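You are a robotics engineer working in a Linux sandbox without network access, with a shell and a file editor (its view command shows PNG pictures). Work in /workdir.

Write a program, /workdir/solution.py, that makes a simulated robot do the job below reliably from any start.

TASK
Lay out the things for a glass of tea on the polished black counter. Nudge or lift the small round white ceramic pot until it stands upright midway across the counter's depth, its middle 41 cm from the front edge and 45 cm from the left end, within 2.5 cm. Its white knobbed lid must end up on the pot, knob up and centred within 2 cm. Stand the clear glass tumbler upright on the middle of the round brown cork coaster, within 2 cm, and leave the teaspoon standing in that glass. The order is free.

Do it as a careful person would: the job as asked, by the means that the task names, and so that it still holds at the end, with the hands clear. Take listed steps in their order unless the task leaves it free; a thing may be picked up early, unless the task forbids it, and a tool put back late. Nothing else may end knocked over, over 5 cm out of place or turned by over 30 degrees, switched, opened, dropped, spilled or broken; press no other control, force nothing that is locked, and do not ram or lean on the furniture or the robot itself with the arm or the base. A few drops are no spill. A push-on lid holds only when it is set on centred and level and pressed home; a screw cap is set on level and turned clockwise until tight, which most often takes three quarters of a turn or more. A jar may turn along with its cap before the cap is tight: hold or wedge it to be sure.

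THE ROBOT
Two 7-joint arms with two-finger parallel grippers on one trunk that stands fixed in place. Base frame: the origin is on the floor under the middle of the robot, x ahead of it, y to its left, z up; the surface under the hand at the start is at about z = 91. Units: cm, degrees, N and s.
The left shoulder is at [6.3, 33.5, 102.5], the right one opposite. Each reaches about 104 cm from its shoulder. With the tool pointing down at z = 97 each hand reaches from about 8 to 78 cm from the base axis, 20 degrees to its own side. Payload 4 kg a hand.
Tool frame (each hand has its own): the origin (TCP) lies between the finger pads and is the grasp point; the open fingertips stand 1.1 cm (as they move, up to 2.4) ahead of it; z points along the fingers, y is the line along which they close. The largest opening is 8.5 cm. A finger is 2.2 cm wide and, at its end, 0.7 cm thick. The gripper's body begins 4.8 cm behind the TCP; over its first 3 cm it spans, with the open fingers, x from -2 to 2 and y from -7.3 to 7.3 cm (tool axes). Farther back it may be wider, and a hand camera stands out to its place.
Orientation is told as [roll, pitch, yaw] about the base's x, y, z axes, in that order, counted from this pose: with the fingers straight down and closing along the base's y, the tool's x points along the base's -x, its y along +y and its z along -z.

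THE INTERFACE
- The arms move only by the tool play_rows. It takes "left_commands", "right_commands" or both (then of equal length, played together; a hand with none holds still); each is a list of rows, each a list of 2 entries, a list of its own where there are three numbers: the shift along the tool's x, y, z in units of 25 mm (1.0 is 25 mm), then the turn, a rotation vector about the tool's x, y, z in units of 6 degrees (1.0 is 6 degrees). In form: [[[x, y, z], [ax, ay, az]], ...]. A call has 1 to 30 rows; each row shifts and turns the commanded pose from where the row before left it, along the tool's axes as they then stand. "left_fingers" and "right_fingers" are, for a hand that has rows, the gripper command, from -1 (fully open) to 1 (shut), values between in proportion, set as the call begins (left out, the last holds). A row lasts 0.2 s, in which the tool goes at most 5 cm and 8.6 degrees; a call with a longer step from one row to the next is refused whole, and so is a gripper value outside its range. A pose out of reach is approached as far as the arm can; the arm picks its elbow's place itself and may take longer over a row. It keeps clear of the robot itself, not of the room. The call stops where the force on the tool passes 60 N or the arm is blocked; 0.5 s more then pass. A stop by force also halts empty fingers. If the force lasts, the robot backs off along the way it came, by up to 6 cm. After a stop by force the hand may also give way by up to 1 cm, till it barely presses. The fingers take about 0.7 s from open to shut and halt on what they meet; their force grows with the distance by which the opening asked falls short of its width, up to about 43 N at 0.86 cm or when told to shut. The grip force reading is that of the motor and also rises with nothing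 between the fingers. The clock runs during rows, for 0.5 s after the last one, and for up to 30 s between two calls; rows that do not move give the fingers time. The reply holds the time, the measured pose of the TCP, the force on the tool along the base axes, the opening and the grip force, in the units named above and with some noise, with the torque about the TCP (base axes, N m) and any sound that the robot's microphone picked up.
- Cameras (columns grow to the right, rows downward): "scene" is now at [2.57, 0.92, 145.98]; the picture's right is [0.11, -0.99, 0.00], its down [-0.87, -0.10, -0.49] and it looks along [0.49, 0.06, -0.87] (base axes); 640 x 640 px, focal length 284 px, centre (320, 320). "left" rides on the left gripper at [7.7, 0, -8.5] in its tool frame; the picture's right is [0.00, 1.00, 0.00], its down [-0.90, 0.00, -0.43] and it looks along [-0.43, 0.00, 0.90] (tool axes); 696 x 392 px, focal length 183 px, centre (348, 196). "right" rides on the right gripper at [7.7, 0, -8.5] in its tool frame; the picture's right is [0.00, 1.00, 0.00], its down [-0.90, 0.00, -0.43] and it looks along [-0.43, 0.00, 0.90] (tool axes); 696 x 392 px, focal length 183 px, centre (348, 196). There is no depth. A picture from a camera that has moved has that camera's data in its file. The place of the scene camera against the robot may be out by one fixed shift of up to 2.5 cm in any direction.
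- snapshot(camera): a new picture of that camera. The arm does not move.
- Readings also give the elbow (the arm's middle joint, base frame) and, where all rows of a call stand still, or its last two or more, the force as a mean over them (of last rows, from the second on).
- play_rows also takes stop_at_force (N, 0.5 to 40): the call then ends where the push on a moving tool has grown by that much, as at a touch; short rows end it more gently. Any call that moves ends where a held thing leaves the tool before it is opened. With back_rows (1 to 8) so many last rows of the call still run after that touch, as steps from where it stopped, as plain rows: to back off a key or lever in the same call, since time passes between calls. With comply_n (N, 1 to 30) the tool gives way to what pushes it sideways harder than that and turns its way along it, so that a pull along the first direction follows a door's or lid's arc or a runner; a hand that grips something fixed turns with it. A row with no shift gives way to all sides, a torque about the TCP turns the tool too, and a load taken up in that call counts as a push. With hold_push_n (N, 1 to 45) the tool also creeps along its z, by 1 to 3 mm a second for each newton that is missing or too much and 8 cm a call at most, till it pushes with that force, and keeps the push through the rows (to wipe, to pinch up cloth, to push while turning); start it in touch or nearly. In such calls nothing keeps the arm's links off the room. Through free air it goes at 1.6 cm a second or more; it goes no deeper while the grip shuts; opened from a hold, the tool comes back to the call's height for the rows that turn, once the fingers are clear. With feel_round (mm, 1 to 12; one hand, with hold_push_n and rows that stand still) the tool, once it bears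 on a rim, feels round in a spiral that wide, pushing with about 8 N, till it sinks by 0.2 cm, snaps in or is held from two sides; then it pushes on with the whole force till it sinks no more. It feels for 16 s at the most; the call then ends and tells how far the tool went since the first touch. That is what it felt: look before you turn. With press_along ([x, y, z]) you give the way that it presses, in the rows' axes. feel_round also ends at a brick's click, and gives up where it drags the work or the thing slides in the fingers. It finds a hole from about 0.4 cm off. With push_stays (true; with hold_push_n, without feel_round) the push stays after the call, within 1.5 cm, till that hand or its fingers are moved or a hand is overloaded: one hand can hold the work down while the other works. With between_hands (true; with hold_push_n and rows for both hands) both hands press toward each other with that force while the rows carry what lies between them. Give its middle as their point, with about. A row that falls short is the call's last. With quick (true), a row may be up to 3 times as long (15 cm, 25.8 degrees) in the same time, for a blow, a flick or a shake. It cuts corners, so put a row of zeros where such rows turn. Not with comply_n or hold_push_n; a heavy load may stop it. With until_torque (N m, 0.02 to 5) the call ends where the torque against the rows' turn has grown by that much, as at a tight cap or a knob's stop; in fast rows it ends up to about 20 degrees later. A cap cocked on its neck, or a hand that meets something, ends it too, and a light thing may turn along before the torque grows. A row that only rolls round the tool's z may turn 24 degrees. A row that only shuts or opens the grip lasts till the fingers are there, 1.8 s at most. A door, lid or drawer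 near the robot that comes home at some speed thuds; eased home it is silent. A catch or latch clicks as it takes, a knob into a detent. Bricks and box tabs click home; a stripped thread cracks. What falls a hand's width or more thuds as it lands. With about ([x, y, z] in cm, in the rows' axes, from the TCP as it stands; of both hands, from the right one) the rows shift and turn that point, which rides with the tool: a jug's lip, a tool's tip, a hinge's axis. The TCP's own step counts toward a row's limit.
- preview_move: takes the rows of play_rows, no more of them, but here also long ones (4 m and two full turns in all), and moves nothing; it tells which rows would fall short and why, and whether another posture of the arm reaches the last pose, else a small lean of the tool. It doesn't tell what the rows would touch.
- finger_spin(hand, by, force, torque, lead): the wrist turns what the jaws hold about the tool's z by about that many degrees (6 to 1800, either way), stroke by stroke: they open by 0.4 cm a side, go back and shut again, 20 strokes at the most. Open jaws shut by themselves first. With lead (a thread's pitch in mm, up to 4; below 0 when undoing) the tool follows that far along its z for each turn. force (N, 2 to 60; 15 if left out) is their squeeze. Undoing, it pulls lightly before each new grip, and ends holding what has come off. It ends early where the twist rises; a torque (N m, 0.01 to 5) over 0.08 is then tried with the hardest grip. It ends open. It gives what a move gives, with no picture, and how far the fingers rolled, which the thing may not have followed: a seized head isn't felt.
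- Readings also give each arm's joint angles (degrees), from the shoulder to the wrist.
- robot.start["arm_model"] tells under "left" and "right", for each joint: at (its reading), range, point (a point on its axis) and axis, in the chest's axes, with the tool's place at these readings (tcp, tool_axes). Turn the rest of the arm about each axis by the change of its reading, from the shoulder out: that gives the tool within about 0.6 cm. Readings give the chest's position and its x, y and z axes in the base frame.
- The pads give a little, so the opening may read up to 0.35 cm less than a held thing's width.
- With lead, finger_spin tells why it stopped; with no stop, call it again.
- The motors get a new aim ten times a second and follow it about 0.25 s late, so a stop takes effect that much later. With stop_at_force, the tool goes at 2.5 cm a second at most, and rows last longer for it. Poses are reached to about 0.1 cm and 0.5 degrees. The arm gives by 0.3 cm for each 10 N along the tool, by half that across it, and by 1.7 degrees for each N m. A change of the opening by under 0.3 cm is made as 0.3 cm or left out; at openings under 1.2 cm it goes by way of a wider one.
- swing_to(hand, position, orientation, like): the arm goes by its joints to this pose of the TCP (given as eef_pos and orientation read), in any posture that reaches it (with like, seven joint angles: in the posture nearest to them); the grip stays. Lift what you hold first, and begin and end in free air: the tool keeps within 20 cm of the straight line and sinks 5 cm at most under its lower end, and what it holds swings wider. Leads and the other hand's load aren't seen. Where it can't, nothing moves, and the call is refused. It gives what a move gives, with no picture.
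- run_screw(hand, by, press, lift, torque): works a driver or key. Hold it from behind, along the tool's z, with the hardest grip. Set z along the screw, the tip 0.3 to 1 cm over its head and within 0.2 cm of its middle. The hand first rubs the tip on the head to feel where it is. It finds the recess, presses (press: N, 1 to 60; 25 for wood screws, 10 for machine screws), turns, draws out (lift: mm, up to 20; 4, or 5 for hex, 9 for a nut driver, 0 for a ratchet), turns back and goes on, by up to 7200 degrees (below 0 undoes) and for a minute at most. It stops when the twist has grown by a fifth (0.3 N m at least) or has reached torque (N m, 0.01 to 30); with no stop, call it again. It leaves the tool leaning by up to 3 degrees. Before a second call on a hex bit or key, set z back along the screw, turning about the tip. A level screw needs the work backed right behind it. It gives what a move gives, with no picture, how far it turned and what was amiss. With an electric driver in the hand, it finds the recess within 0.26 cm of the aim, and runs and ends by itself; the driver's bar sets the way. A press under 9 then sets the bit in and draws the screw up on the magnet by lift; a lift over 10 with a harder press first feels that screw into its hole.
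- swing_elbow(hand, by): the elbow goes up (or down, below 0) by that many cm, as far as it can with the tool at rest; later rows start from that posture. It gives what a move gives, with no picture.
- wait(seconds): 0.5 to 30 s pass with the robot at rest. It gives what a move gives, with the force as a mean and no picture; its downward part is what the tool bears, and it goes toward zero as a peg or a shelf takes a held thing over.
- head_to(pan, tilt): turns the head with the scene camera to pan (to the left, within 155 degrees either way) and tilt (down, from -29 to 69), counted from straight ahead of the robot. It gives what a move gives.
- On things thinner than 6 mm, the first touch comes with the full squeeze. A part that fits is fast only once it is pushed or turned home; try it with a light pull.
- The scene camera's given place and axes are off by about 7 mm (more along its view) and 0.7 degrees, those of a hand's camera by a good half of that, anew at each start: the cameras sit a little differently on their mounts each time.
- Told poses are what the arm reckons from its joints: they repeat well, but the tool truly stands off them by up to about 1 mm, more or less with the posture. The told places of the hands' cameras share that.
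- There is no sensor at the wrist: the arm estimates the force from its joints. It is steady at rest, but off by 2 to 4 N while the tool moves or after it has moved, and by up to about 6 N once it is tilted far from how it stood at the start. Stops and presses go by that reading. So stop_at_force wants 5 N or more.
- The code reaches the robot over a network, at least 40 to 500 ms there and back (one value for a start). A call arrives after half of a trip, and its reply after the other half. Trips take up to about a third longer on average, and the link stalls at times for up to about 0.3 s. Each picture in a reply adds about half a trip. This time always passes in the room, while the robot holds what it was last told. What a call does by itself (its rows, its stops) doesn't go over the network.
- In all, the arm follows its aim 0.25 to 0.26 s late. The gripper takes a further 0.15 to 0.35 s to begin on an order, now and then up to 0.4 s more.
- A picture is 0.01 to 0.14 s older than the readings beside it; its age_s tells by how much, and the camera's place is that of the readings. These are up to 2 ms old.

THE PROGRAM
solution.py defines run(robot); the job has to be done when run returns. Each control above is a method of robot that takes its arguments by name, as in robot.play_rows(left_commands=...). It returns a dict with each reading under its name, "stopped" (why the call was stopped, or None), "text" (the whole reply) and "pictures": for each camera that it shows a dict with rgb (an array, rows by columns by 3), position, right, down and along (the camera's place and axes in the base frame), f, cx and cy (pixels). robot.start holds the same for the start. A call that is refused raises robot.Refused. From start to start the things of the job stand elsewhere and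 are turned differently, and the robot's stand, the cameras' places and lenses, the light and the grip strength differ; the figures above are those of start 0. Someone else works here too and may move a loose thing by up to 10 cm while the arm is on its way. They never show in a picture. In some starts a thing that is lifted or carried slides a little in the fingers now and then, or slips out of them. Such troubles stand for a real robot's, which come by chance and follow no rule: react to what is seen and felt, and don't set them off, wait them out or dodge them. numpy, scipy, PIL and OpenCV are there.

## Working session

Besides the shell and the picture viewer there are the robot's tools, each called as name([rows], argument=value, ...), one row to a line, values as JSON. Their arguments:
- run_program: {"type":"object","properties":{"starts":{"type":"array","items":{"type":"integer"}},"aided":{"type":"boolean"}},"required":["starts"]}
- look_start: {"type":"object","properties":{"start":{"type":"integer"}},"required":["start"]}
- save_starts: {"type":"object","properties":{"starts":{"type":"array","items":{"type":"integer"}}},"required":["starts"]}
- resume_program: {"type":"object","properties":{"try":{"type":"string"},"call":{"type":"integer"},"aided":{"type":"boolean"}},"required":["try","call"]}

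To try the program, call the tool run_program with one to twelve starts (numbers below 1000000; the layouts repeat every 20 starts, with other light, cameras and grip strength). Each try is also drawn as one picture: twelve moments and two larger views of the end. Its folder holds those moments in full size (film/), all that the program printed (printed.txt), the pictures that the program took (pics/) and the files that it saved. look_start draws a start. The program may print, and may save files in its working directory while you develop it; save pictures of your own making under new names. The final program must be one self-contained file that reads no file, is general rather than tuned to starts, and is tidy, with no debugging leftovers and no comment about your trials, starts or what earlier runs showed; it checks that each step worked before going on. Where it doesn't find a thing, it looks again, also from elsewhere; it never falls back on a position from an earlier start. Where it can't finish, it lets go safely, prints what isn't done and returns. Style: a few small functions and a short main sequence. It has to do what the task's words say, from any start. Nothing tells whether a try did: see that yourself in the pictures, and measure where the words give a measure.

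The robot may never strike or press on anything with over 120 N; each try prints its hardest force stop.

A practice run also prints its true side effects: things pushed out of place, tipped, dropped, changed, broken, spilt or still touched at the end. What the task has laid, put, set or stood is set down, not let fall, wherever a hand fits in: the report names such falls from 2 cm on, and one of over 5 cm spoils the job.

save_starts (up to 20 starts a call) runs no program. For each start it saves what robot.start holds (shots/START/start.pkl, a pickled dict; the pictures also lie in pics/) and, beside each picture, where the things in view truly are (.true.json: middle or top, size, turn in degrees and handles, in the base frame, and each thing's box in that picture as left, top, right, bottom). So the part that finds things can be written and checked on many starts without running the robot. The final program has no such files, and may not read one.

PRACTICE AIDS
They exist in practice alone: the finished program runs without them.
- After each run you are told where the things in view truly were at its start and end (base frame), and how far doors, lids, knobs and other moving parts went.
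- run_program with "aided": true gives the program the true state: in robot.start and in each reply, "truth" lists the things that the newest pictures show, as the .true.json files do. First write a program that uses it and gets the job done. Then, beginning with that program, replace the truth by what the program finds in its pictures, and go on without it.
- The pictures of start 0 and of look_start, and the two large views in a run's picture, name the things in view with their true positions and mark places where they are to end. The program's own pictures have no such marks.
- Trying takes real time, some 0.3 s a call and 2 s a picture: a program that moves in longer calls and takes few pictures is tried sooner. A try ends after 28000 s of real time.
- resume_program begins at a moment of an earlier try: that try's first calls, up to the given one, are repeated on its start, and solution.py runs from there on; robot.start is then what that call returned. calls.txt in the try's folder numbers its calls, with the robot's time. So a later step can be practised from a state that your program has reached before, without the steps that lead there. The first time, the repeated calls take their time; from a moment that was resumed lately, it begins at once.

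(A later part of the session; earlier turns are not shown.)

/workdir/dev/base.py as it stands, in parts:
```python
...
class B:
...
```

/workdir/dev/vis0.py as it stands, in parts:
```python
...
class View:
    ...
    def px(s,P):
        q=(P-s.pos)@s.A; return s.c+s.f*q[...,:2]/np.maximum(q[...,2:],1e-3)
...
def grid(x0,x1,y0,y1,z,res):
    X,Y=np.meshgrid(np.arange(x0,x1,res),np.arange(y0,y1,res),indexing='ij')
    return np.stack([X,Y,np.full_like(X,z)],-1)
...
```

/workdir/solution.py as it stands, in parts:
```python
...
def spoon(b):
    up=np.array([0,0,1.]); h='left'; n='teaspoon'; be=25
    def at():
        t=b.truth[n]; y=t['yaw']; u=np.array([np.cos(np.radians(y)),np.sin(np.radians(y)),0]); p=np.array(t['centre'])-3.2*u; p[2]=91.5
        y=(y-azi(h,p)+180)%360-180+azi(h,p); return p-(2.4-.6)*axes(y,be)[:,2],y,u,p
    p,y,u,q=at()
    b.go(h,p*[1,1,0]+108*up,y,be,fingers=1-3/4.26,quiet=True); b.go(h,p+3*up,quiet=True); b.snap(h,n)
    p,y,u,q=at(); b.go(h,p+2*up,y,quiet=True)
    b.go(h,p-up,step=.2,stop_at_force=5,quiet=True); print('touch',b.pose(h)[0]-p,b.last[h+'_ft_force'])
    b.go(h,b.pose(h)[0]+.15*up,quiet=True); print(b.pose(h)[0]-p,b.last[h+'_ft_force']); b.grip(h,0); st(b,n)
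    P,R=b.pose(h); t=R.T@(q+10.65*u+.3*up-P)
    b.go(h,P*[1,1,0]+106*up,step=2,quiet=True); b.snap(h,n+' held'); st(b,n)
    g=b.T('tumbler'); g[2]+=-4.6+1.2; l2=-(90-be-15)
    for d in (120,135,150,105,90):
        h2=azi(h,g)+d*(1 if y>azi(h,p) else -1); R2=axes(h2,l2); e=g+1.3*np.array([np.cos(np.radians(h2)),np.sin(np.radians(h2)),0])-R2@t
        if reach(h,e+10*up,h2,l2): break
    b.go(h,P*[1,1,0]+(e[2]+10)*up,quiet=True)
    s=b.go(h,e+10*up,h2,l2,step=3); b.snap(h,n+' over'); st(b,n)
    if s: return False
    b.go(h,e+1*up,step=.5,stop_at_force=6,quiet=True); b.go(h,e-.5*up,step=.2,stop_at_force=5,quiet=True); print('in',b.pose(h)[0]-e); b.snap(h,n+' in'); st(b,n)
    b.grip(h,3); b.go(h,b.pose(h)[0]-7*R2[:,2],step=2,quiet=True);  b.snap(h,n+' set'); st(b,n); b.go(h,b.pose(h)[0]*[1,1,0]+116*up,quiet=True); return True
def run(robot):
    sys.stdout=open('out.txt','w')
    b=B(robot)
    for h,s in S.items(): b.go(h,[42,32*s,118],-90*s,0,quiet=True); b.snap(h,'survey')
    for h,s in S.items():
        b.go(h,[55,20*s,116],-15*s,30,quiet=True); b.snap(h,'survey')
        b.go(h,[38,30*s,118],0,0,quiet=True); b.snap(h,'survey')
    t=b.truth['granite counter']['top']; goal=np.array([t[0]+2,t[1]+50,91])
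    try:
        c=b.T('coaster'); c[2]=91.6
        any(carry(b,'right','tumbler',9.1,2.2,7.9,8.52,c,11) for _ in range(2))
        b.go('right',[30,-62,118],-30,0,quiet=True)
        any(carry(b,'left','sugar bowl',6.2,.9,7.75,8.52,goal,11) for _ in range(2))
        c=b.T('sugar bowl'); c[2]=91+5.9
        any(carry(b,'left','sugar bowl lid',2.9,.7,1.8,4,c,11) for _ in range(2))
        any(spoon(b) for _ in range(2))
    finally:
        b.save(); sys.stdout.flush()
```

View /workdir/runs/007_start6/film.png

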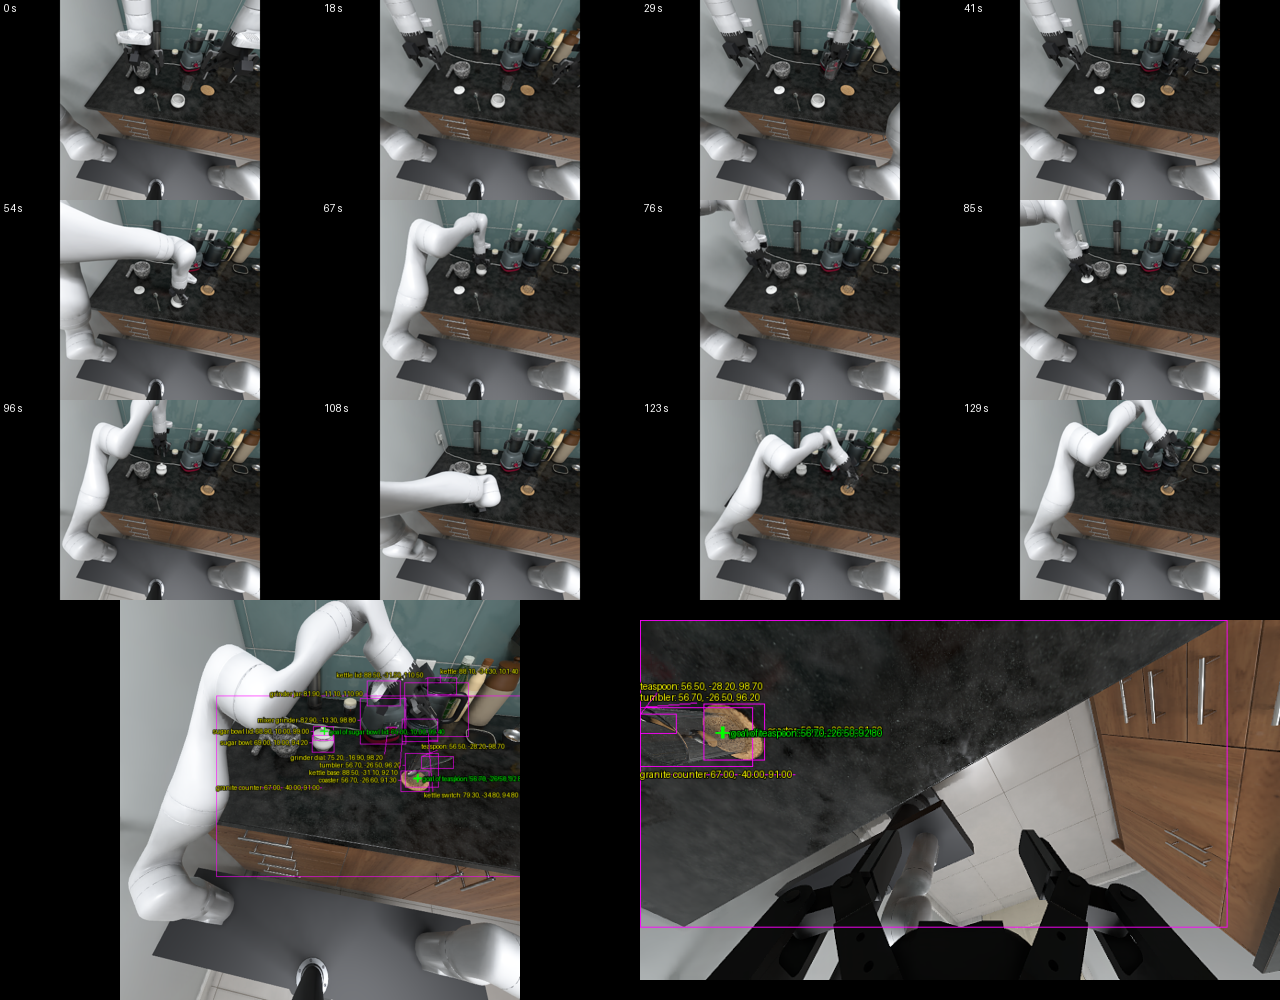

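```bash
cd /workdir; cat > dev/det.py <<'E'
import sys; sys.path.insert(0,'/workdir/dev')
from vis0 import *
TOP=91.
def ring(r,z,n=40):
    e=np.exp(2j*np.pi*np.arange(n)/n); return np.column_stack([r*e,e,np.full(n,z)])
def spoon_outline():
    s=np.linspace(-7,1.8,14); w=np.interp(s,[-7,-5.5,-3,0,1.8],[.45,.58,.44,.25,.22]); z=np.interp(s,[-7,-5.5,1.8],[.2,.2,1.4])
    a=np.linspace(-2.6,2.6,20); bowl=4.95+2.5*np.cos(a)+1.6j*np.sin(a); nb=1.6*np.cos(a)+2.5j*np.sin(a)
    P=np.r_[s+1j*w,s-1j*w,bowl]; N=np.r_[np.full(28,1j),nb/abs(nb)]; Z=np.r_[z,z,np.interp(bowl.real,[2.5,7.4],[1.3,.8])]
    return np.column_stack([P,N,np.round(Z/.3)*.3])
MODEL={'pot':ring(3.87,6.25),'lid':ring(3.9,.8),'glass':np.vstack([ring(3.85,9.15),ring(3.1,.2,12)]),'coaster':ring(5,.5),'spoon':spoon_outline()}
NAME={'pot':'sugar bowl','lid':'sugar bowl lid','glass':'tumbler','coaster':'coaster','spoon':'teaspoon'}
def edges(v,G,res):
    if not hasattr(v,'grey'): v.grey=np.sqrt(cv2.cvtColor(v.rgb,cv2.COLOR_RGB2GRAY).astype('f')+5)
    uv=v.px(G).astype('f'); o=cv2.remap(v.grey,uv[...,0],uv[...,1],cv2.INTER_CUBIC,borderMode=cv2.BORDER_REPLICATE)
    h,w=v.grey.shape; ok=(uv[...,0]>2)&(uv[...,0]<w-3)&(uv[...,1]>2)&(uv[...,1]<h-3)
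    o=cv2.GaussianBlur(o,(0,0),.7)
    a,b=cv2.Scharr(o,-1,0,1),cv2.Scharr(o,-1,1,0); e=a*a+b*b
    n=ok/(e+K*cv2.GaussianBlur(e,(0,0),.8/res)+.3)
    return cv2.GaussianBlur(np.dstack([(a*a-b*b)*n,2*a*b*n]),(0,0),.9),ok
K=1.
def search(model,V,box,res,turns,base=TOP):
    pad=int(abs(model[:,0]).max()/res)+2
    x0,x1,y0,y1=box; F={}
    for z in np.unique(model[:,2].real):
        G=grid(x0-pad*res,x1+pad*res,y0-pad*res,y1+pad*res,base+z,res); E=[edges(v,G,res) for v in V]
        F[z]=sum(e for e,_ in E)/np.sqrt(np.maximum(sum(o.astype('f') for _,o in E),1))[...,None]
    H,W=G.shape[0]-2*pad,G.shape[1]-2*pad; out=[]
    for t in turns:
        s=np.zeros((H,W),'f'); r=np.exp(1j*np.radians(t))
        for p,n,z in model:
            q=p*r/res+pad*(1+1j); n=(n*r)**2
            s+=cv2.getRectSubPix(F[z.real][...,0]*0+0,(1,1),(0,0))[0,0] if 0 else 0
            i,j=int(round(q.real)),int(round(q.imag)); f=F[z.real][i:i+H,j:j+W]
            s+=f[...,0]*np.float32(n.real)+f[...,1]*np.float32(n.imag)
        out.append(s/len(model))
    return np.array(out),G[pad:-pad,pad:-pad]
E
cat > /tmp/d.py <<'E'
import sys; sys.path.insert(0,'dev')
from det import *
import time
A=pickle.load(open('dev/M6.pkl','rb'))
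for s in [2,3,4,5,6,7,8,9,10,12,14]:
    L=pickle.load(open(f'runs/006_start{s}/log.pkl','rb'))
    V=[View(l['pic'],A[s][l['cam']]) for l in L if l['cam']!='scene' and l['tag'] in('start','survey')]
    T=L[8]['truth']; top=T['granite counter']['top']; box=(top[0]-38,top[0]+12,-55,top[1]+93)
    line=f'{s:2d} '
    t0=time.time()
    for n,m in MODEL.items():
        turns=np.arange(0,360,4) if n=='spoon' else [0]
        S,G=search(m,V,box,.2,turns); B=S.max(0); c=np.array(T[NAME[n]]['centre'])
        d=np.linalg.norm(G[...,:2]-c[:2],axis=-1); i=np.unravel_index(np.where(d<1.5,B,-9).argmax(),B.shape); j=np.unravel_index(np.where(d>4,B,-9).argmax(),B.shape)
        near=min(MODEL,key=lambda k:np.linalg.norm(G[j][:2]-T[NAME[k]]['centre'][:2])); dn=np.linalg.norm(G[j][:2]-T[NAME[near]]['centre'][:2])
        line+=f"{n} {B[i]:.2f}/{B[j]:.2f}({near[:2] if dn<8 else '--'}) e{d[i]:.1f}"+(f" {(turns[S[:,i[0],i[1]].argmax()]-T[NAME[n]]['yaw']+180)%360-180:.0f}" if n=='spoon' else '')+' | '
    print(line,round(time.time()-t0,1))
E
python3 /tmp/d.py
```

```text
 2 pot 0.60/0.37(--) e0.8 | lid 1.20/0.57(co) e0.1 | glass 0.42/0.29(co) e0.0 | coaster 1.40/0.39(li) e0.2 | spoon 1.03/0.58(sp) e0.2 1 |  1.6
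 3 pot 1.03/0.32(--) e0.3 | lid 1.51/0.56(co) e0.1 | glass 0.53/0.26(--) e0.1 | coaster 1.62/0.49(li) e0.1 | spoon 1.19/0.69(sp) e0.1 0 |  1.4
 4 pot 1.04/0.29(co) e0.4 | lid 1.00/0.58(co) e0.1 | glass 0.73/0.30(--) e0.1 | coaster 1.67/0.39(po) e0.0 | spoon 1.15/0.49(sp) e0.2 -1 |  1.5
 5 pot 1.11/0.32(--) e0.4 | lid 1.46/0.53(co) e0.1 | glass 0.62/0.30(po) e0.2 | coaster 1.36/0.52(li) e0.1 | spoon 1.07/0.60(sp) e0.2 -2 |  1.5
 6 pot 0.91/0.29(--) e0.4 | lid 1.55/0.56(co) e0.1 | glass 0.62/0.31(--) e0.2 | coaster 1.64/0.53(li) e0.1 | spoon 1.06/0.54(sp) e0.3 0 |  1.5
 7 pot 1.26/0.29(--) e0.3 | lid 1.47/0.51(co) e0.1 | glass 0.62/0.36(--) e0.3 | coaster 1.34/0.44(li) e0.1 | spoon 0.95/0.54(li) e0.1 -3 |  1.5
 8 pot 0.85/0.30(li) e0.4 | lid 1.52/0.64(co) e0.1 | glass 0.53/0.30(po) e0.1 | coaster 1.71/0.56(li) e0.0 | spoon 1.08/0.51(sp) e0.1 2 |  1.6
 9 pot 1.11/0.40(co) e0.3 | lid 1.01/0.52(co) e0.1 | glass 0.62/0.29(co) e0.2 | coaster 1.34/0.35(sp) e0.1 | spoon 1.24/0.56(sp) e0.0 -1 |  1.5
10 pot 1.07/0.28(co) e0.3 | lid 1.42/0.53(co) e0.1 | glass 0.52/0.29(--) e0.2 | coaster 1.53/0.54(li) e0.1 | spoon 1.12/0.55(sp) e0.1 -2 |  1.8
12 pot 1.00/0.28(li) e0.3 | lid 1.52/0.56(co) e0.1 | glass 0.76/0.30(--) e0.2 | coaster 1.29/0.50(li) e0.1 | spoon 1.03/0.52(--) e0.2 2 |  1.8
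14 pot 1.17/0.31(li) e0.4 | lid 1.48/0.54(po) e0.0 | glass 0.55/0.29(--) e0.2 | coaster 1.24/0.53(li) e0.1 | spoon 1.08/0.58(sp) e0.0 -3 |  1.8
```

```bash
cd /workdir; ls; ls dev runs; cat dev/base.py; cat dev/vis0.py
```

```text
dev
pics
runs
shots
solution.py
start0
dev:
M6.pkl
base.py
det.py
sheet.py
vis0.py

runs:
002_start2
003_start12
004_start0
005_start0
006_start1
006_start10
006_start12
006_start14
006_start2
006_start3
006_start4
006_start5
006_start6
006_start7
006_start8
006_start9
007_start3
007_start5
007_start6
007_start9
import numpy as np, pickle, json
from scipy.spatial.transform import Rotation as Rot
DOWN=np.diag([-1.,1,-1])
def axes(h,l): return Rot.from_euler('yz',[l,h+180],degrees=True).as_matrix()@DOWN
def tip(o): return 1.1+np.sqrt(5.7**2-(o/2-.55)**2)-4.34
class B:
    def __init__(s,robot):
        s.r=robot; s.last={}; s.log=[]; s.truth={}; s.hl={'left':[-180.,0.],'right':[180.,0.]}
        s.note(robot.start)
        for c,p in robot.start['pictures'].items(): s.log.append(dict(tag='start',cam=c,pic=p,truth=dict(s.truth)))
    def note(s,rep):
        s.last={**s.last,**rep}
        for t in rep.get('truth') or []: s.truth[t['name']]=t
        return rep
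    def pose(s,h):
        return np.array(s.last[h+'_eef_pos']), Rot.from_euler('xyz',s.last[h+'_orientation'],degrees=True).as_matrix()@DOWN
    def go(s,h,p1,hd=None,ln=None,step=4.5,fingers=None,quiet=False,**k):
        p0,R=s.pose(h); a=np.array(s.hl[h]); b=np.array([a[0] if hd is None else hd,a[1] if ln is None else ln]); p1=np.array(p1,float)
        n=int(max(np.linalg.norm(p1-p0)/step,np.linalg.norm(b-a)/7.5))+1
        rows=[];p=p0
        for i in range(1,n+1):
            q=p0+(p1-p0)*i/n; Q=axes(*(a+(b-a)*i/n))
            rows.append([(R.T@(q-p)/2.5).tolist(),(np.degrees(Rot.from_matrix(R.T@Q).as_rotvec())/6).tolist()]); p,R=q,Q
        if fingers is not None:k[h+'_fingers']=fingers
        s.hl[h]=list(b)
        for i in range(0,len(rows),30):
            s.note(s.r.play_rows(**{h+'_commands':rows[i:i+30]},**k))
            if s.last['stopped']: print('STOP',s.last['stopped']);break
        if not quiet: print(h,'->',np.round(p1,1),b,'got',s.last[h+'_eef_pos'],'q',s.last[h+'_joint angles'],'el',s.last[h+'_elbow'],'F',s.last[h+'_ft_force'],'o',s.last[h+'_opening'],'t',s.last['clock'])
        return s.last['stopped']
    def grip(s,h,w,n=5):
        s.note(s.r.play_rows(**{h+'_commands':[[[0,0,0],[0,0,0]]]*n,h+'_fingers':float(np.clip(1-w/4.26,-1,1))}))
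        print('grip',w,s.last[h+'_opening'],s.last[h+'_finger_force'],s.last[h+'_ft_force'],s.last['stopped'])
    def snap(s,cam,tag=''):
        rep=s.note(s.r.snapshot(camera=cam))
        s.log.append(dict(tag=tag,cam=cam,pic=rep['pictures'][cam],truth=dict(s.truth),rep={k:v for k,v in s.last.items() if k not in('pictures','truth')}))
    def save(s):
        pickle.dump(s.log,open('log.pkl','wb'))
    def T(s,n): return np.array(s.truth[n]['centre'])
import numpy as np, cv2, pickle
from scipy.spatial.transform import Rotation as Rot
from scipy.optimize import least_squares
class View:
    def __init__(s,pic,m=np.zeros(6)):
        s.pic=pic; A=np.column_stack([pic['right'],pic['down'],pic['along']])
        s.pos=pic['position']+A@m[:3]; s.A=A@Rot.from_rotvec(np.radians(m[3:6])).as_matrix()
        s.f=pic['f']; s.c=np.array([pic['cx'],pic['cy']])-.5; s.rgb=pic['rgb']
    def px(s,P):
        q=(P-s.pos)@s.A; return s.c+s.f*q[...,:2]/np.maximum(q[...,2:],1e-3)
    def on(s,uv,z):
        d=np.concatenate([(uv-s.c)/s.f,np.ones(uv.shape[:-1]+(1,))],-1)@s.A.T
        return s.pos+d*((z-s.pos[2])/d[...,2])[...,None]
def grid(x0,x1,y0,y1,z,res):
    X,Y=np.meshgrid(np.arange(x0,x1,res),np.arange(y0,y1,res),indexing='ij')
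    return np.stack([X,Y,np.full_like(X,z)],-1)
def warp(v,img,G,border=0):
    uv=v.px(G).astype('f'); return cv2.remap(img,uv[...,0],uv[...,1],cv2.INTER_LINEAR,borderValue=border)
def grain(v,G):
    g=np.log(cv2.cvtColor(v.rgb,cv2.COLOR_RGB2GRAY).astype('f')+10)
    o=warp(v,g,G); ok=warp(v,np.ones_like(g),G)>.99
    return cv2.GaussianBlur(o,(0,0),.8)-cv2.GaussianBlur(o,(0,0),4),ok&(o<np.log(140))
def calibrate(pics,verbose=True):
    m=np.zeros(7); m[6]=91
    for res,reach in[(.25,12),(.2,4)]:
        G=grid(20,85,-55,55,m[6],res); V=[View(p,m) for p in pics]; T=[grain(v,G) for v in V]
        M=[]; h=14
        for i in range(len(V)):
            for j in range(i):
                a=[];b=[]
                for r in range(h+reach,G.shape[0]-h-reach,h):
                    for c in range(h+reach,G.shape[1]-h-reach,h):
                        w=np.s_[r-h:r+h+1,c-h:c+h+1]; W=np.s_[r-h-reach:r+h+reach+1,c-h-reach:c+h+reach+1]
                        if not(T[i][1][w].all() and T[j][1][w].all()):continue
                        s=cv2.matchTemplate(T[j][0][W],T[i][0][w],cv2.TM_CCOEFF_NORMED)
                        _,best,_,(u,v)=cv2.minMaxLoc(s)
                        if best<.6 or not(0<u<2*reach and 0<v<2*reach):continue
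                        sub=lambda l,m,r:.5*(l-r)/(l-2*m+r-1e-9)
                        d=np.array([v-reach+sub(*s[v-1:v+2,u]),u-reach+sub(*s[v,u-1:u+2]),0])*res
                        a.append(G[r,c]);b.append(G[r,c]+d)
                if len(a)>3:M.append((i,j,V[i].px(np.array(a)),V[j].px(np.array(b))))
        def err(m):
            V=[View(p,m) for p in pics]
            return np.concatenate([(V[i].on(a,m[6])-V[j].on(b,m[6]))[:,:2].ravel() for i,j,a,b in M]+[m[:6]*.05,[(m[6]-91)*.05]])
        r=least_squares(err,m,loss='cauchy',f_scale=.1); m=r.x
        if verbose:print(np.round(m,2),len(r.fun)//2,np.median(abs(r.fun)).round(3),[(i,j,len(a)) for i,j,a,b in M][:12])
    return m
```

```bash
cd /workdir; cat dev/det.py; cat solution.py | sed -n '1,400p'; cat /tmp/d.py; cat /tmp/b.py; cat dev/sheet.py
```

```text
import sys; sys.path.insert(0,'/workdir/dev')
from vis0 import *
TOP=91.
def ring(r,z,n=40):
    e=np.exp(2j*np.pi*np.arange(n)/n); return np.column_stack([r*e,e,np.full(n,z)])
def spoon_outline():
    s=np.linspace(-7,1.8,14); w=np.interp(s,[-7,-5.5,-3,0,1.8],[.45,.58,.44,.25,.22]); z=np.interp(s,[-7,-5.5,1.8],[.2,.2,1.4])
    a=np.linspace(-2.6,2.6,20); bowl=4.95+2.5*np.cos(a)+1.6j*np.sin(a); nb=1.6*np.cos(a)+2.5j*np.sin(a)
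    P=np.r_[s+1j*w,s-1j*w,bowl]; N=np.r_[np.full(28,1j),nb/abs(nb)]; Z=np.r_[z,z,np.interp(bowl.real,[2.5,7.4],[1.3,.8])]
    return np.column_stack([P,N,np.round(Z/.3)*.3])
MODEL={'pot':ring(3.87,6.25),'lid':ring(3.9,.8),'glass':np.vstack([ring(3.85,9.15),ring(3.1,.2,12)]),'coaster':ring(5,.5),'spoon':spoon_outline()}
NAME={'pot':'sugar bowl','lid':'sugar bowl lid','glass':'tumbler','coaster':'coaster','spoon':'teaspoon'}
def edges(v,G,res):
    if not hasattr(v,'grey'): v.grey=np.sqrt(cv2.cvtColor(v.rgb,cv2.COLOR_RGB2GRAY).astype('f')+5)
    uv=v.px(G).astype('f'); o=cv2.remap(v.grey,uv[...,0],uv[...,1],cv2.INTER_CUBIC,borderMode=cv2.BORDER_REPLICATE)
    h,w=v.grey.shape; ok=(uv[...,0]>2)&(uv[...,0]<w-3)&(uv[...,1]>2)&(uv[...,1]<h-3)
    o=cv2.GaussianBlur(o,(0,0),.7)
    a,b=cv2.Scharr(o,-1,0,1),cv2.Scharr(o,-1,1,0); e=a*a+b*b
    n=ok/(e+K*cv2.GaussianBlur(e,(0,0),.8/res)+.3)
    return cv2.GaussianBlur(np.dstack([(a*a-b*b)*n,2*a*b*n]),(0,0),.9),ok
K=1.
def search(model,V,box,res,turns,base=TOP):
    pad=int(abs(model[:,0]).max()/res)+2
    x0,x1,y0,y1=box; F={}
    for z in np.unique(model[:,2].real):
        G=grid(x0-pad*res,x1+pad*res,y0-pad*res,y1+pad*res,base+z,res); E=[edges(v,G,res) for v in V]
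        F[z]=sum(e for e,_ in E)/np.sqrt(np.maximum(sum(o.astype('f') for _,o in E),1))[...,None]
    H,W=G.shape[0]-2*pad,G.shape[1]-2*pad; out=[]
    for t in turns:
        s=np.zeros((H,W),'f'); r=np.exp(1j*np.radians(t))
        for p,n,z in model:
            q=p*r/res+pad*(1+1j); n=(n*r)**2
            s+=cv2.getRectSubPix(F[z.real][...,0]*0+0,(1,1),(0,0))[0,0] if 0 else 0
            i,j=int(round(q.real)),int(round(q.imag)); f=F[z.real][i:i+H,j:j+W]
            s+=f[...,0]*np.float32(n.real)+f[...,1]*np.float32(n.imag)
        out.append(s/len(model))
    return np.array(out),G[pad:-pad,pad:-pad]
import numpy as np, pickle, json
from scipy.spatial.transform import Rotation as Rot
DOWN=np.diag([-1.,1,-1])
def axes(h,l): return Rot.from_euler('yz',[l,h+180],degrees=True).as_matrix()@DOWN
def tip(o): return 1.1+np.sqrt(5.7**2-(o/2-.55)**2)-4.34
class B:
    def __init__(s,robot):
        s.r=robot; s.last={}; s.log=[]; s.truth={}; s.hl={'left':[-180.,0.],'right':[180.,0.]}
        s.note(robot.start)
        for c,p in robot.start['pictures'].items(): s.log.append(dict(tag='start',cam=c,pic=p,truth=dict(s.truth)))
    def note(s,rep):
        s.last={**s.last,**rep}
        for t in rep.get('truth') or []: s.truth[t['name']]=t
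        return rep
    def pose(s,h):
        return np.array(s.last[h+'_eef_pos']), Rot.from_euler('xyz',s.last[h+'_orientation'],degrees=True).as_matrix()@DOWN
    def go(s,h,p1,hd=None,ln=None,step=4.5,fingers=None,quiet=False,**k):
        p0,R=s.pose(h); a=np.array(s.hl[h]); b=np.array([a[0] if hd is None else hd,a[1] if ln is None else ln]); p1=np.array(p1,float)
        n=int(max(np.linalg.norm(p1-p0)/step,np.linalg.norm(b-a)/7.5))+1
        rows=[];p=p0
        for i in range(1,n+1):
            q=p0+(p1-p0)*i/n; Q=axes(*(a+(b-a)*i/n))
            rows.append([(R.T@(q-p)/2.5).tolist(),(np.degrees(Rot.from_matrix(R.T@Q).as_rotvec())/6).tolist()]); p,R=q,Q
        if fingers is not None:k[h+'_fingers']=fingers
        s.hl[h]=list(b)
        for i in range(0,len(rows),30):
            s.note(s.r.play_rows(**{h+'_commands':rows[i:i+30]},**k))
            if s.last['stopped']: print('STOP',s.last['stopped']);break
        if not quiet: print(h,'->',np.round(p1,1),b,'got',s.last[h+'_eef_pos'],'q',s.last[h+'_joint angles'],'el',s.last[h+'_elbow'],'F',s.last[h+'_ft_force'],'o',s.last[h+'_opening'],'t',s.last['clock'])
        return s.last['stopped']
    def grip(s,h,w,n=5):
        s.note(s.r.play_rows(**{h+'_commands':[[[0,0,0],[0,0,0]]]*n,h+'_fingers':float(np.clip(1-w/4.26,-1,1))}))
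        print('grip',w,s.last[h+'_opening'],s.last[h+'_finger_force'],s.last[h+'_ft_force'],s.last['stopped'])
    def snap(s,cam,tag=''):
        rep=s.note(s.r.snapshot(camera=cam))
        s.log.append(dict(tag=tag,cam=cam,pic=rep['pictures'][cam],truth=dict(s.truth),rep={k:v for k,v in s.last.items() if k not in('pictures','truth')}))
    def save(s):
        pickle.dump(s.log,open('log.pkl','wb'))
    def T(s,n): return np.array(s.truth[n]['centre'])
import sys
S={'left':1,'right':-1}
def azi(h,p): return np.degrees(np.arctan2(p[1]-33.5*S[h],p[0]-6.3))
def reach(h,p,hd,ln):
    z=axes(hd,ln)[:,2]; w=p-31*z-np.array([6.3,33.5*S[h],102.5]); return 30<np.linalg.norm(w)<72
def st(b,n):
    b.snap('scene'); b.log.pop(); t=b.truth[n]; print('   TRUE',n,t['centre'],t['yaw'],t['tilt'],t['foot_top_z'])
def carry(b,h,n,pz,depth,width,opening,dst,lift):
    up=np.array([0,0,1.])
    c=b.T(n)
    ln=next(l for l in (0,10,20,30,40) if all(reach(h,np.array([p[0],p[1],108]),azi(h,p),l) for p in (c,dst)))
    def tcp(p,z): return np.array([p[0],p[1],z])-(tip(width)-depth)*axes(azi(h,p),ln)[:,2]
    b.go(h,tcp(c,108),azi(h,c),ln,fingers=1-opening/4.26,quiet=True)
    for _ in range(3):
        b.go(h,tcp(c,91+pz+3.5),azi(h,c),ln,quiet=True); b.snap(h,n); c2=b.T(n)
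        if np.linalg.norm(c2-c)<.2:break
        print('moved',c2-c); c=c2; b.go(h,b.pose(h)[0]*[1,1,0]+108*up,quiet=True); b.go(h,tcp(c,108),azi(h,c),ln,quiet=True)
    b.go(h,tcp(c,91+pz),step=.5,stop_at_force=8,quiet=True); b.grip(h,0); st(b,n)
    b.go(h,tcp(c,91+pz+lift),step=1.5,quiet=True); b.snap(h,n+' held');st(b,n)
    s=b.go(h,tcp(dst,91+pz+lift),azi(h,dst),step=2.5,quiet=True); print(b.last[h+'_opening'],b.last[h+'_finger_force']); b.snap(h,n+' over');st(b,n)
    if s: 
        b.grip(h,opening); b.go(h,b.pose(h)[0]*[1,1,0]+110*up,quiet=True); st(b,n); return False
    b.go(h,tcp(dst,dst[2]+pz+1),step=1.5,quiet=True)
    b.go(h,tcp(dst,dst[2]+pz-1),step=.2,stop_at_force=5,quiet=True); print('down at',b.pose(h)[0]-tcp(dst,dst[2]+pz),b.last[h+'_ft_force'])
    b.grip(h,opening); b.go(h,tcp(dst,108),step=2.5,quiet=True); b.snap(h,n+' set'); st(b,n); return True
def spoon(b):
    up=np.array([0,0,1.]); h='left'; n='teaspoon'; be=25
    def at():
        t=b.truth[n]; y=t['yaw']; u=np.array([np.cos(np.radians(y)),np.sin(np.radians(y)),0]); p=np.array(t['centre'])-3.2*u; p[2]=91.5
        y=(y-azi(h,p)+180)%360-180+azi(h,p); return p-(2.4-.6)*axes(y,be)[:,2],y,u,p
    p,y,u,q=at()
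    b.go(h,p*[1,1,0]+108*up,y,be,fingers=1-3/4.26,quiet=True); b.go(h,p+3*up,quiet=True); b.snap(h,n)
    p,y,u,q=at(); b.go(h,p+2*up,y,quiet=True)
    b.go(h,p-up,step=.2,stop_at_force=5,quiet=True); print('touch',b.pose(h)[0]-p,b.last[h+'_ft_force'])
    b.go(h,b.pose(h)[0]+.15*up,quiet=True); print(b.pose(h)[0]-p,b.last[h+'_ft_force']); b.grip(h,0); st(b,n)
    P,R=b.pose(h); t=R.T@(q+10.65*u+.3*up-P)
    b.go(h,P*[1,1,0]+106*up,step=2,quiet=True); b.snap(h,n+' held'); st(b,n)
    g=b.T('tumbler'); g[2]+=-4.6+1.2; l2=-(90-be-15)
    for d in (120,135,150,105,90):
        h2=azi(h,g)+d*(1 if y>azi(h,p) else -1); R2=axes(h2,l2); e=g+1.3*np.array([np.cos(np.radians(h2)),np.sin(np.radians(h2)),0])-R2@t
        if reach(h,e+10*up,h2,l2): break
    b.go(h,P*[1,1,0]+(e[2]+10)*up,quiet=True)
    s=b.go(h,e+10*up,h2,l2,step=3); b.snap(h,n+' over'); st(b,n)
    if s: return False
    b.go(h,e+1*up,step=.5,stop_at_force=6,quiet=True); b.go(h,e-.5*up,step=.2,stop_at_force=5,quiet=True); print('in',b.pose(h)[0]-e); b.snap(h,n+' in'); st(b,n)
    b.grip(h,3); b.go(h,b.pose(h)[0]-7*R2[:,2],step=2,quiet=True);  b.snap(h,n+' set'); st(b,n); b.go(h,b.pose(h)[0]*[1,1,0]+116*up,quiet=True); return True
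def run(robot):
    sys.stdout=open('out.txt','w')
    b=B(robot)
    for h,s in S.items(): b.go(h,[42,32*s,118],-90*s,0,quiet=True); b.snap(h,'survey')
    for h,s in S.items():
        b.go(h,[55,20*s,116],-15*s,30,quiet=True); b.snap(h,'survey')
        b.go(h,[38,30*s,118],0,0,quiet=True); b.snap(h,'survey')
    t=b.truth['granite counter']['top']; goal=np.array([t[0]+2,t[1]+50,91])
    try:
        c=b.T('coaster'); c[2]=91.6
        any(carry(b,'right','tumbler',9.1,2.2,7.9,8.52,c,11) for _ in range(2))
        b.go('right',[30,-62,118],-30,0,quiet=True)
        any(carry(b,'left','sugar bowl',6.2,.9,7.75,8.52,goal,11) for _ in range(2))
        c=b.T('sugar bowl'); c[2]=91+5.9
        any(carry(b,'left','sugar bowl lid',2.9,.7,1.8,4,c,11) for _ in range(2))
        any(spoon(b) for _ in range(2))
    finally:
        b.save(); sys.stdout.flush()
import sys; sys.path.insert(0,'dev')
from det import *
import time
A=pickle.load(open('dev/M6.pkl','rb'))
for s in [2,3,4,5,6,7,8,9,10,12,14]:
    L=pickle.load(open(f'runs/006_start{s}/log.pkl','rb'))
    V=[View(l['pic'],A[s][l['cam']]) for l in L if l['cam']!='scene' and l['tag'] in('start','survey')]
    T=L[8]['truth']; top=T['granite counter']['top']; box=(top[0]-38,top[0]+12,-55,top[1]+93)
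    line=f'{s:2d} '
    t0=time.time()
    for n,m in MODEL.items():
        turns=np.arange(0,360,4) if n=='spoon' else [0]
        S,G=search(m,V,box,.2,turns); B=S.max(0); c=np.array(T[NAME[n]]['centre'])
        d=np.linalg.norm(G[...,:2]-c[:2],axis=-1); i=np.unravel_index(np.where(d<1.5,B,-9).argmax(),B.shape); j=np.unravel_index(np.where(d>4,B,-9).argmax(),B.shape)
        near=min(MODEL,key=lambda k:np.linalg.norm(G[j][:2]-T[NAME[k]]['centre'][:2])); dn=np.linalg.norm(G[j][:2]-T[NAME[near]]['centre'][:2])
        line+=f"{n} {B[i]:.2f}/{B[j]:.2f}({near[:2] if dn<8 else '--'}) e{d[i]:.1f}"+(f" {(turns[S[:,i[0],i[1]].argmax()]-T[NAME[n]]['yaw']+180)%360-180:.0f}" if n=='spoon' else '')+' | '
    print(line,round(time.time()-t0,1))
import sys; sys.path.insert(0,'dev')
from vis0 import *
import itertools
A=pickle.load(open('dev/M6.pkl','rb'))
ims=[]
for s in [2,5,7,9,12,14]:
    L=pickle.load(open(f'runs/006_start{s}/log.pkl','rb'))
    V=[View(l['pic'],A[s][l['cam']]) for l in L if l['cam']!='scene' and l['tag'] in('start','survey')]
    G=grid(15,100,-60,65,91,.25)
    T=[grain(v,G) for v in V]
    T=[(a/np.sqrt(cv2.GaussianBlur(a*a,(0,0),3)+1e-4),o) for a,o in T]
    best=np.zeros((len(V),)+G.shape[:2],'f')
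    bl=lambda a:cv2.GaussianBlur(a,(0,0),5)
    for i,j in itertools.combinations(range(len(V)),2):
        (a,oa),(b,ob)=T[i],T[j]
        n=2*bl(a*b)/(bl(a*a+b*b)+1e-2)*(bl((oa&ob).astype('f'))>.9)
        best[i]=np.maximum(best[i],n); best[j]=np.maximum(best[j],n)
    occ=[]
    for z in (94,99):
        free=np.zeros(G.shape[:2],'f')
        for v,b in zip(V,best):
            k=(v.pos[2]-91)/(v.pos[2]-z); H=((v.pos+(G-v.pos)*k-G[0,0])/.25).astype('f')
            free=np.maximum(free,cv2.remap(b,H[...,1],H[...,0],cv2.INTER_LINEAR))
        occ.append(cv2.morphologyEx((free<.55).astype('u1'),cv2.MORPH_OPEN,np.ones((9,9),'u1')))
    im=np.stack([occ[0]*200,occ[1]*200,occ[0]*0],-1).astype('u1')
    for n,t in L[8]['truth'].items():
        if 'size' in t and 'centre' in t: cv2.circle(im,(int((t['centre'][1]+60)*4),int((t['centre'][0]-15)*4)),int(t['size'][1]*2),(0,0,255),1)
    ims.append(im[::-1,::-1])
cv2.imwrite('pics/sheet.png',np.vstack([np.hstack(ims[:3]),np.hstack(ims[3:])]))
import pickle,sys,numpy as np,cv2
L=pickle.load(open(sys.argv[1],'rb')); idx=[int(i) for i in sys.argv[2:]]
ims=[]
for i in idx:
    im=L[i]['pic']['rgb'][:,:,::-1].copy()
    if im.shape[0]!=392: im=cv2.resize(im,(696,392))
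    cv2.putText(im,f"{i} {L[i]['tag']}",(5,385),0,.6,(0,0,255),2); ims.append(im)
if len(ims)%2: ims.append(ims[0]*0)
cv2.imwrite('/workdir/pics/sheet.png',np.vstack([np.hstack(ims[i:i+2]) for i in range(0,len(ims),2)]))
```

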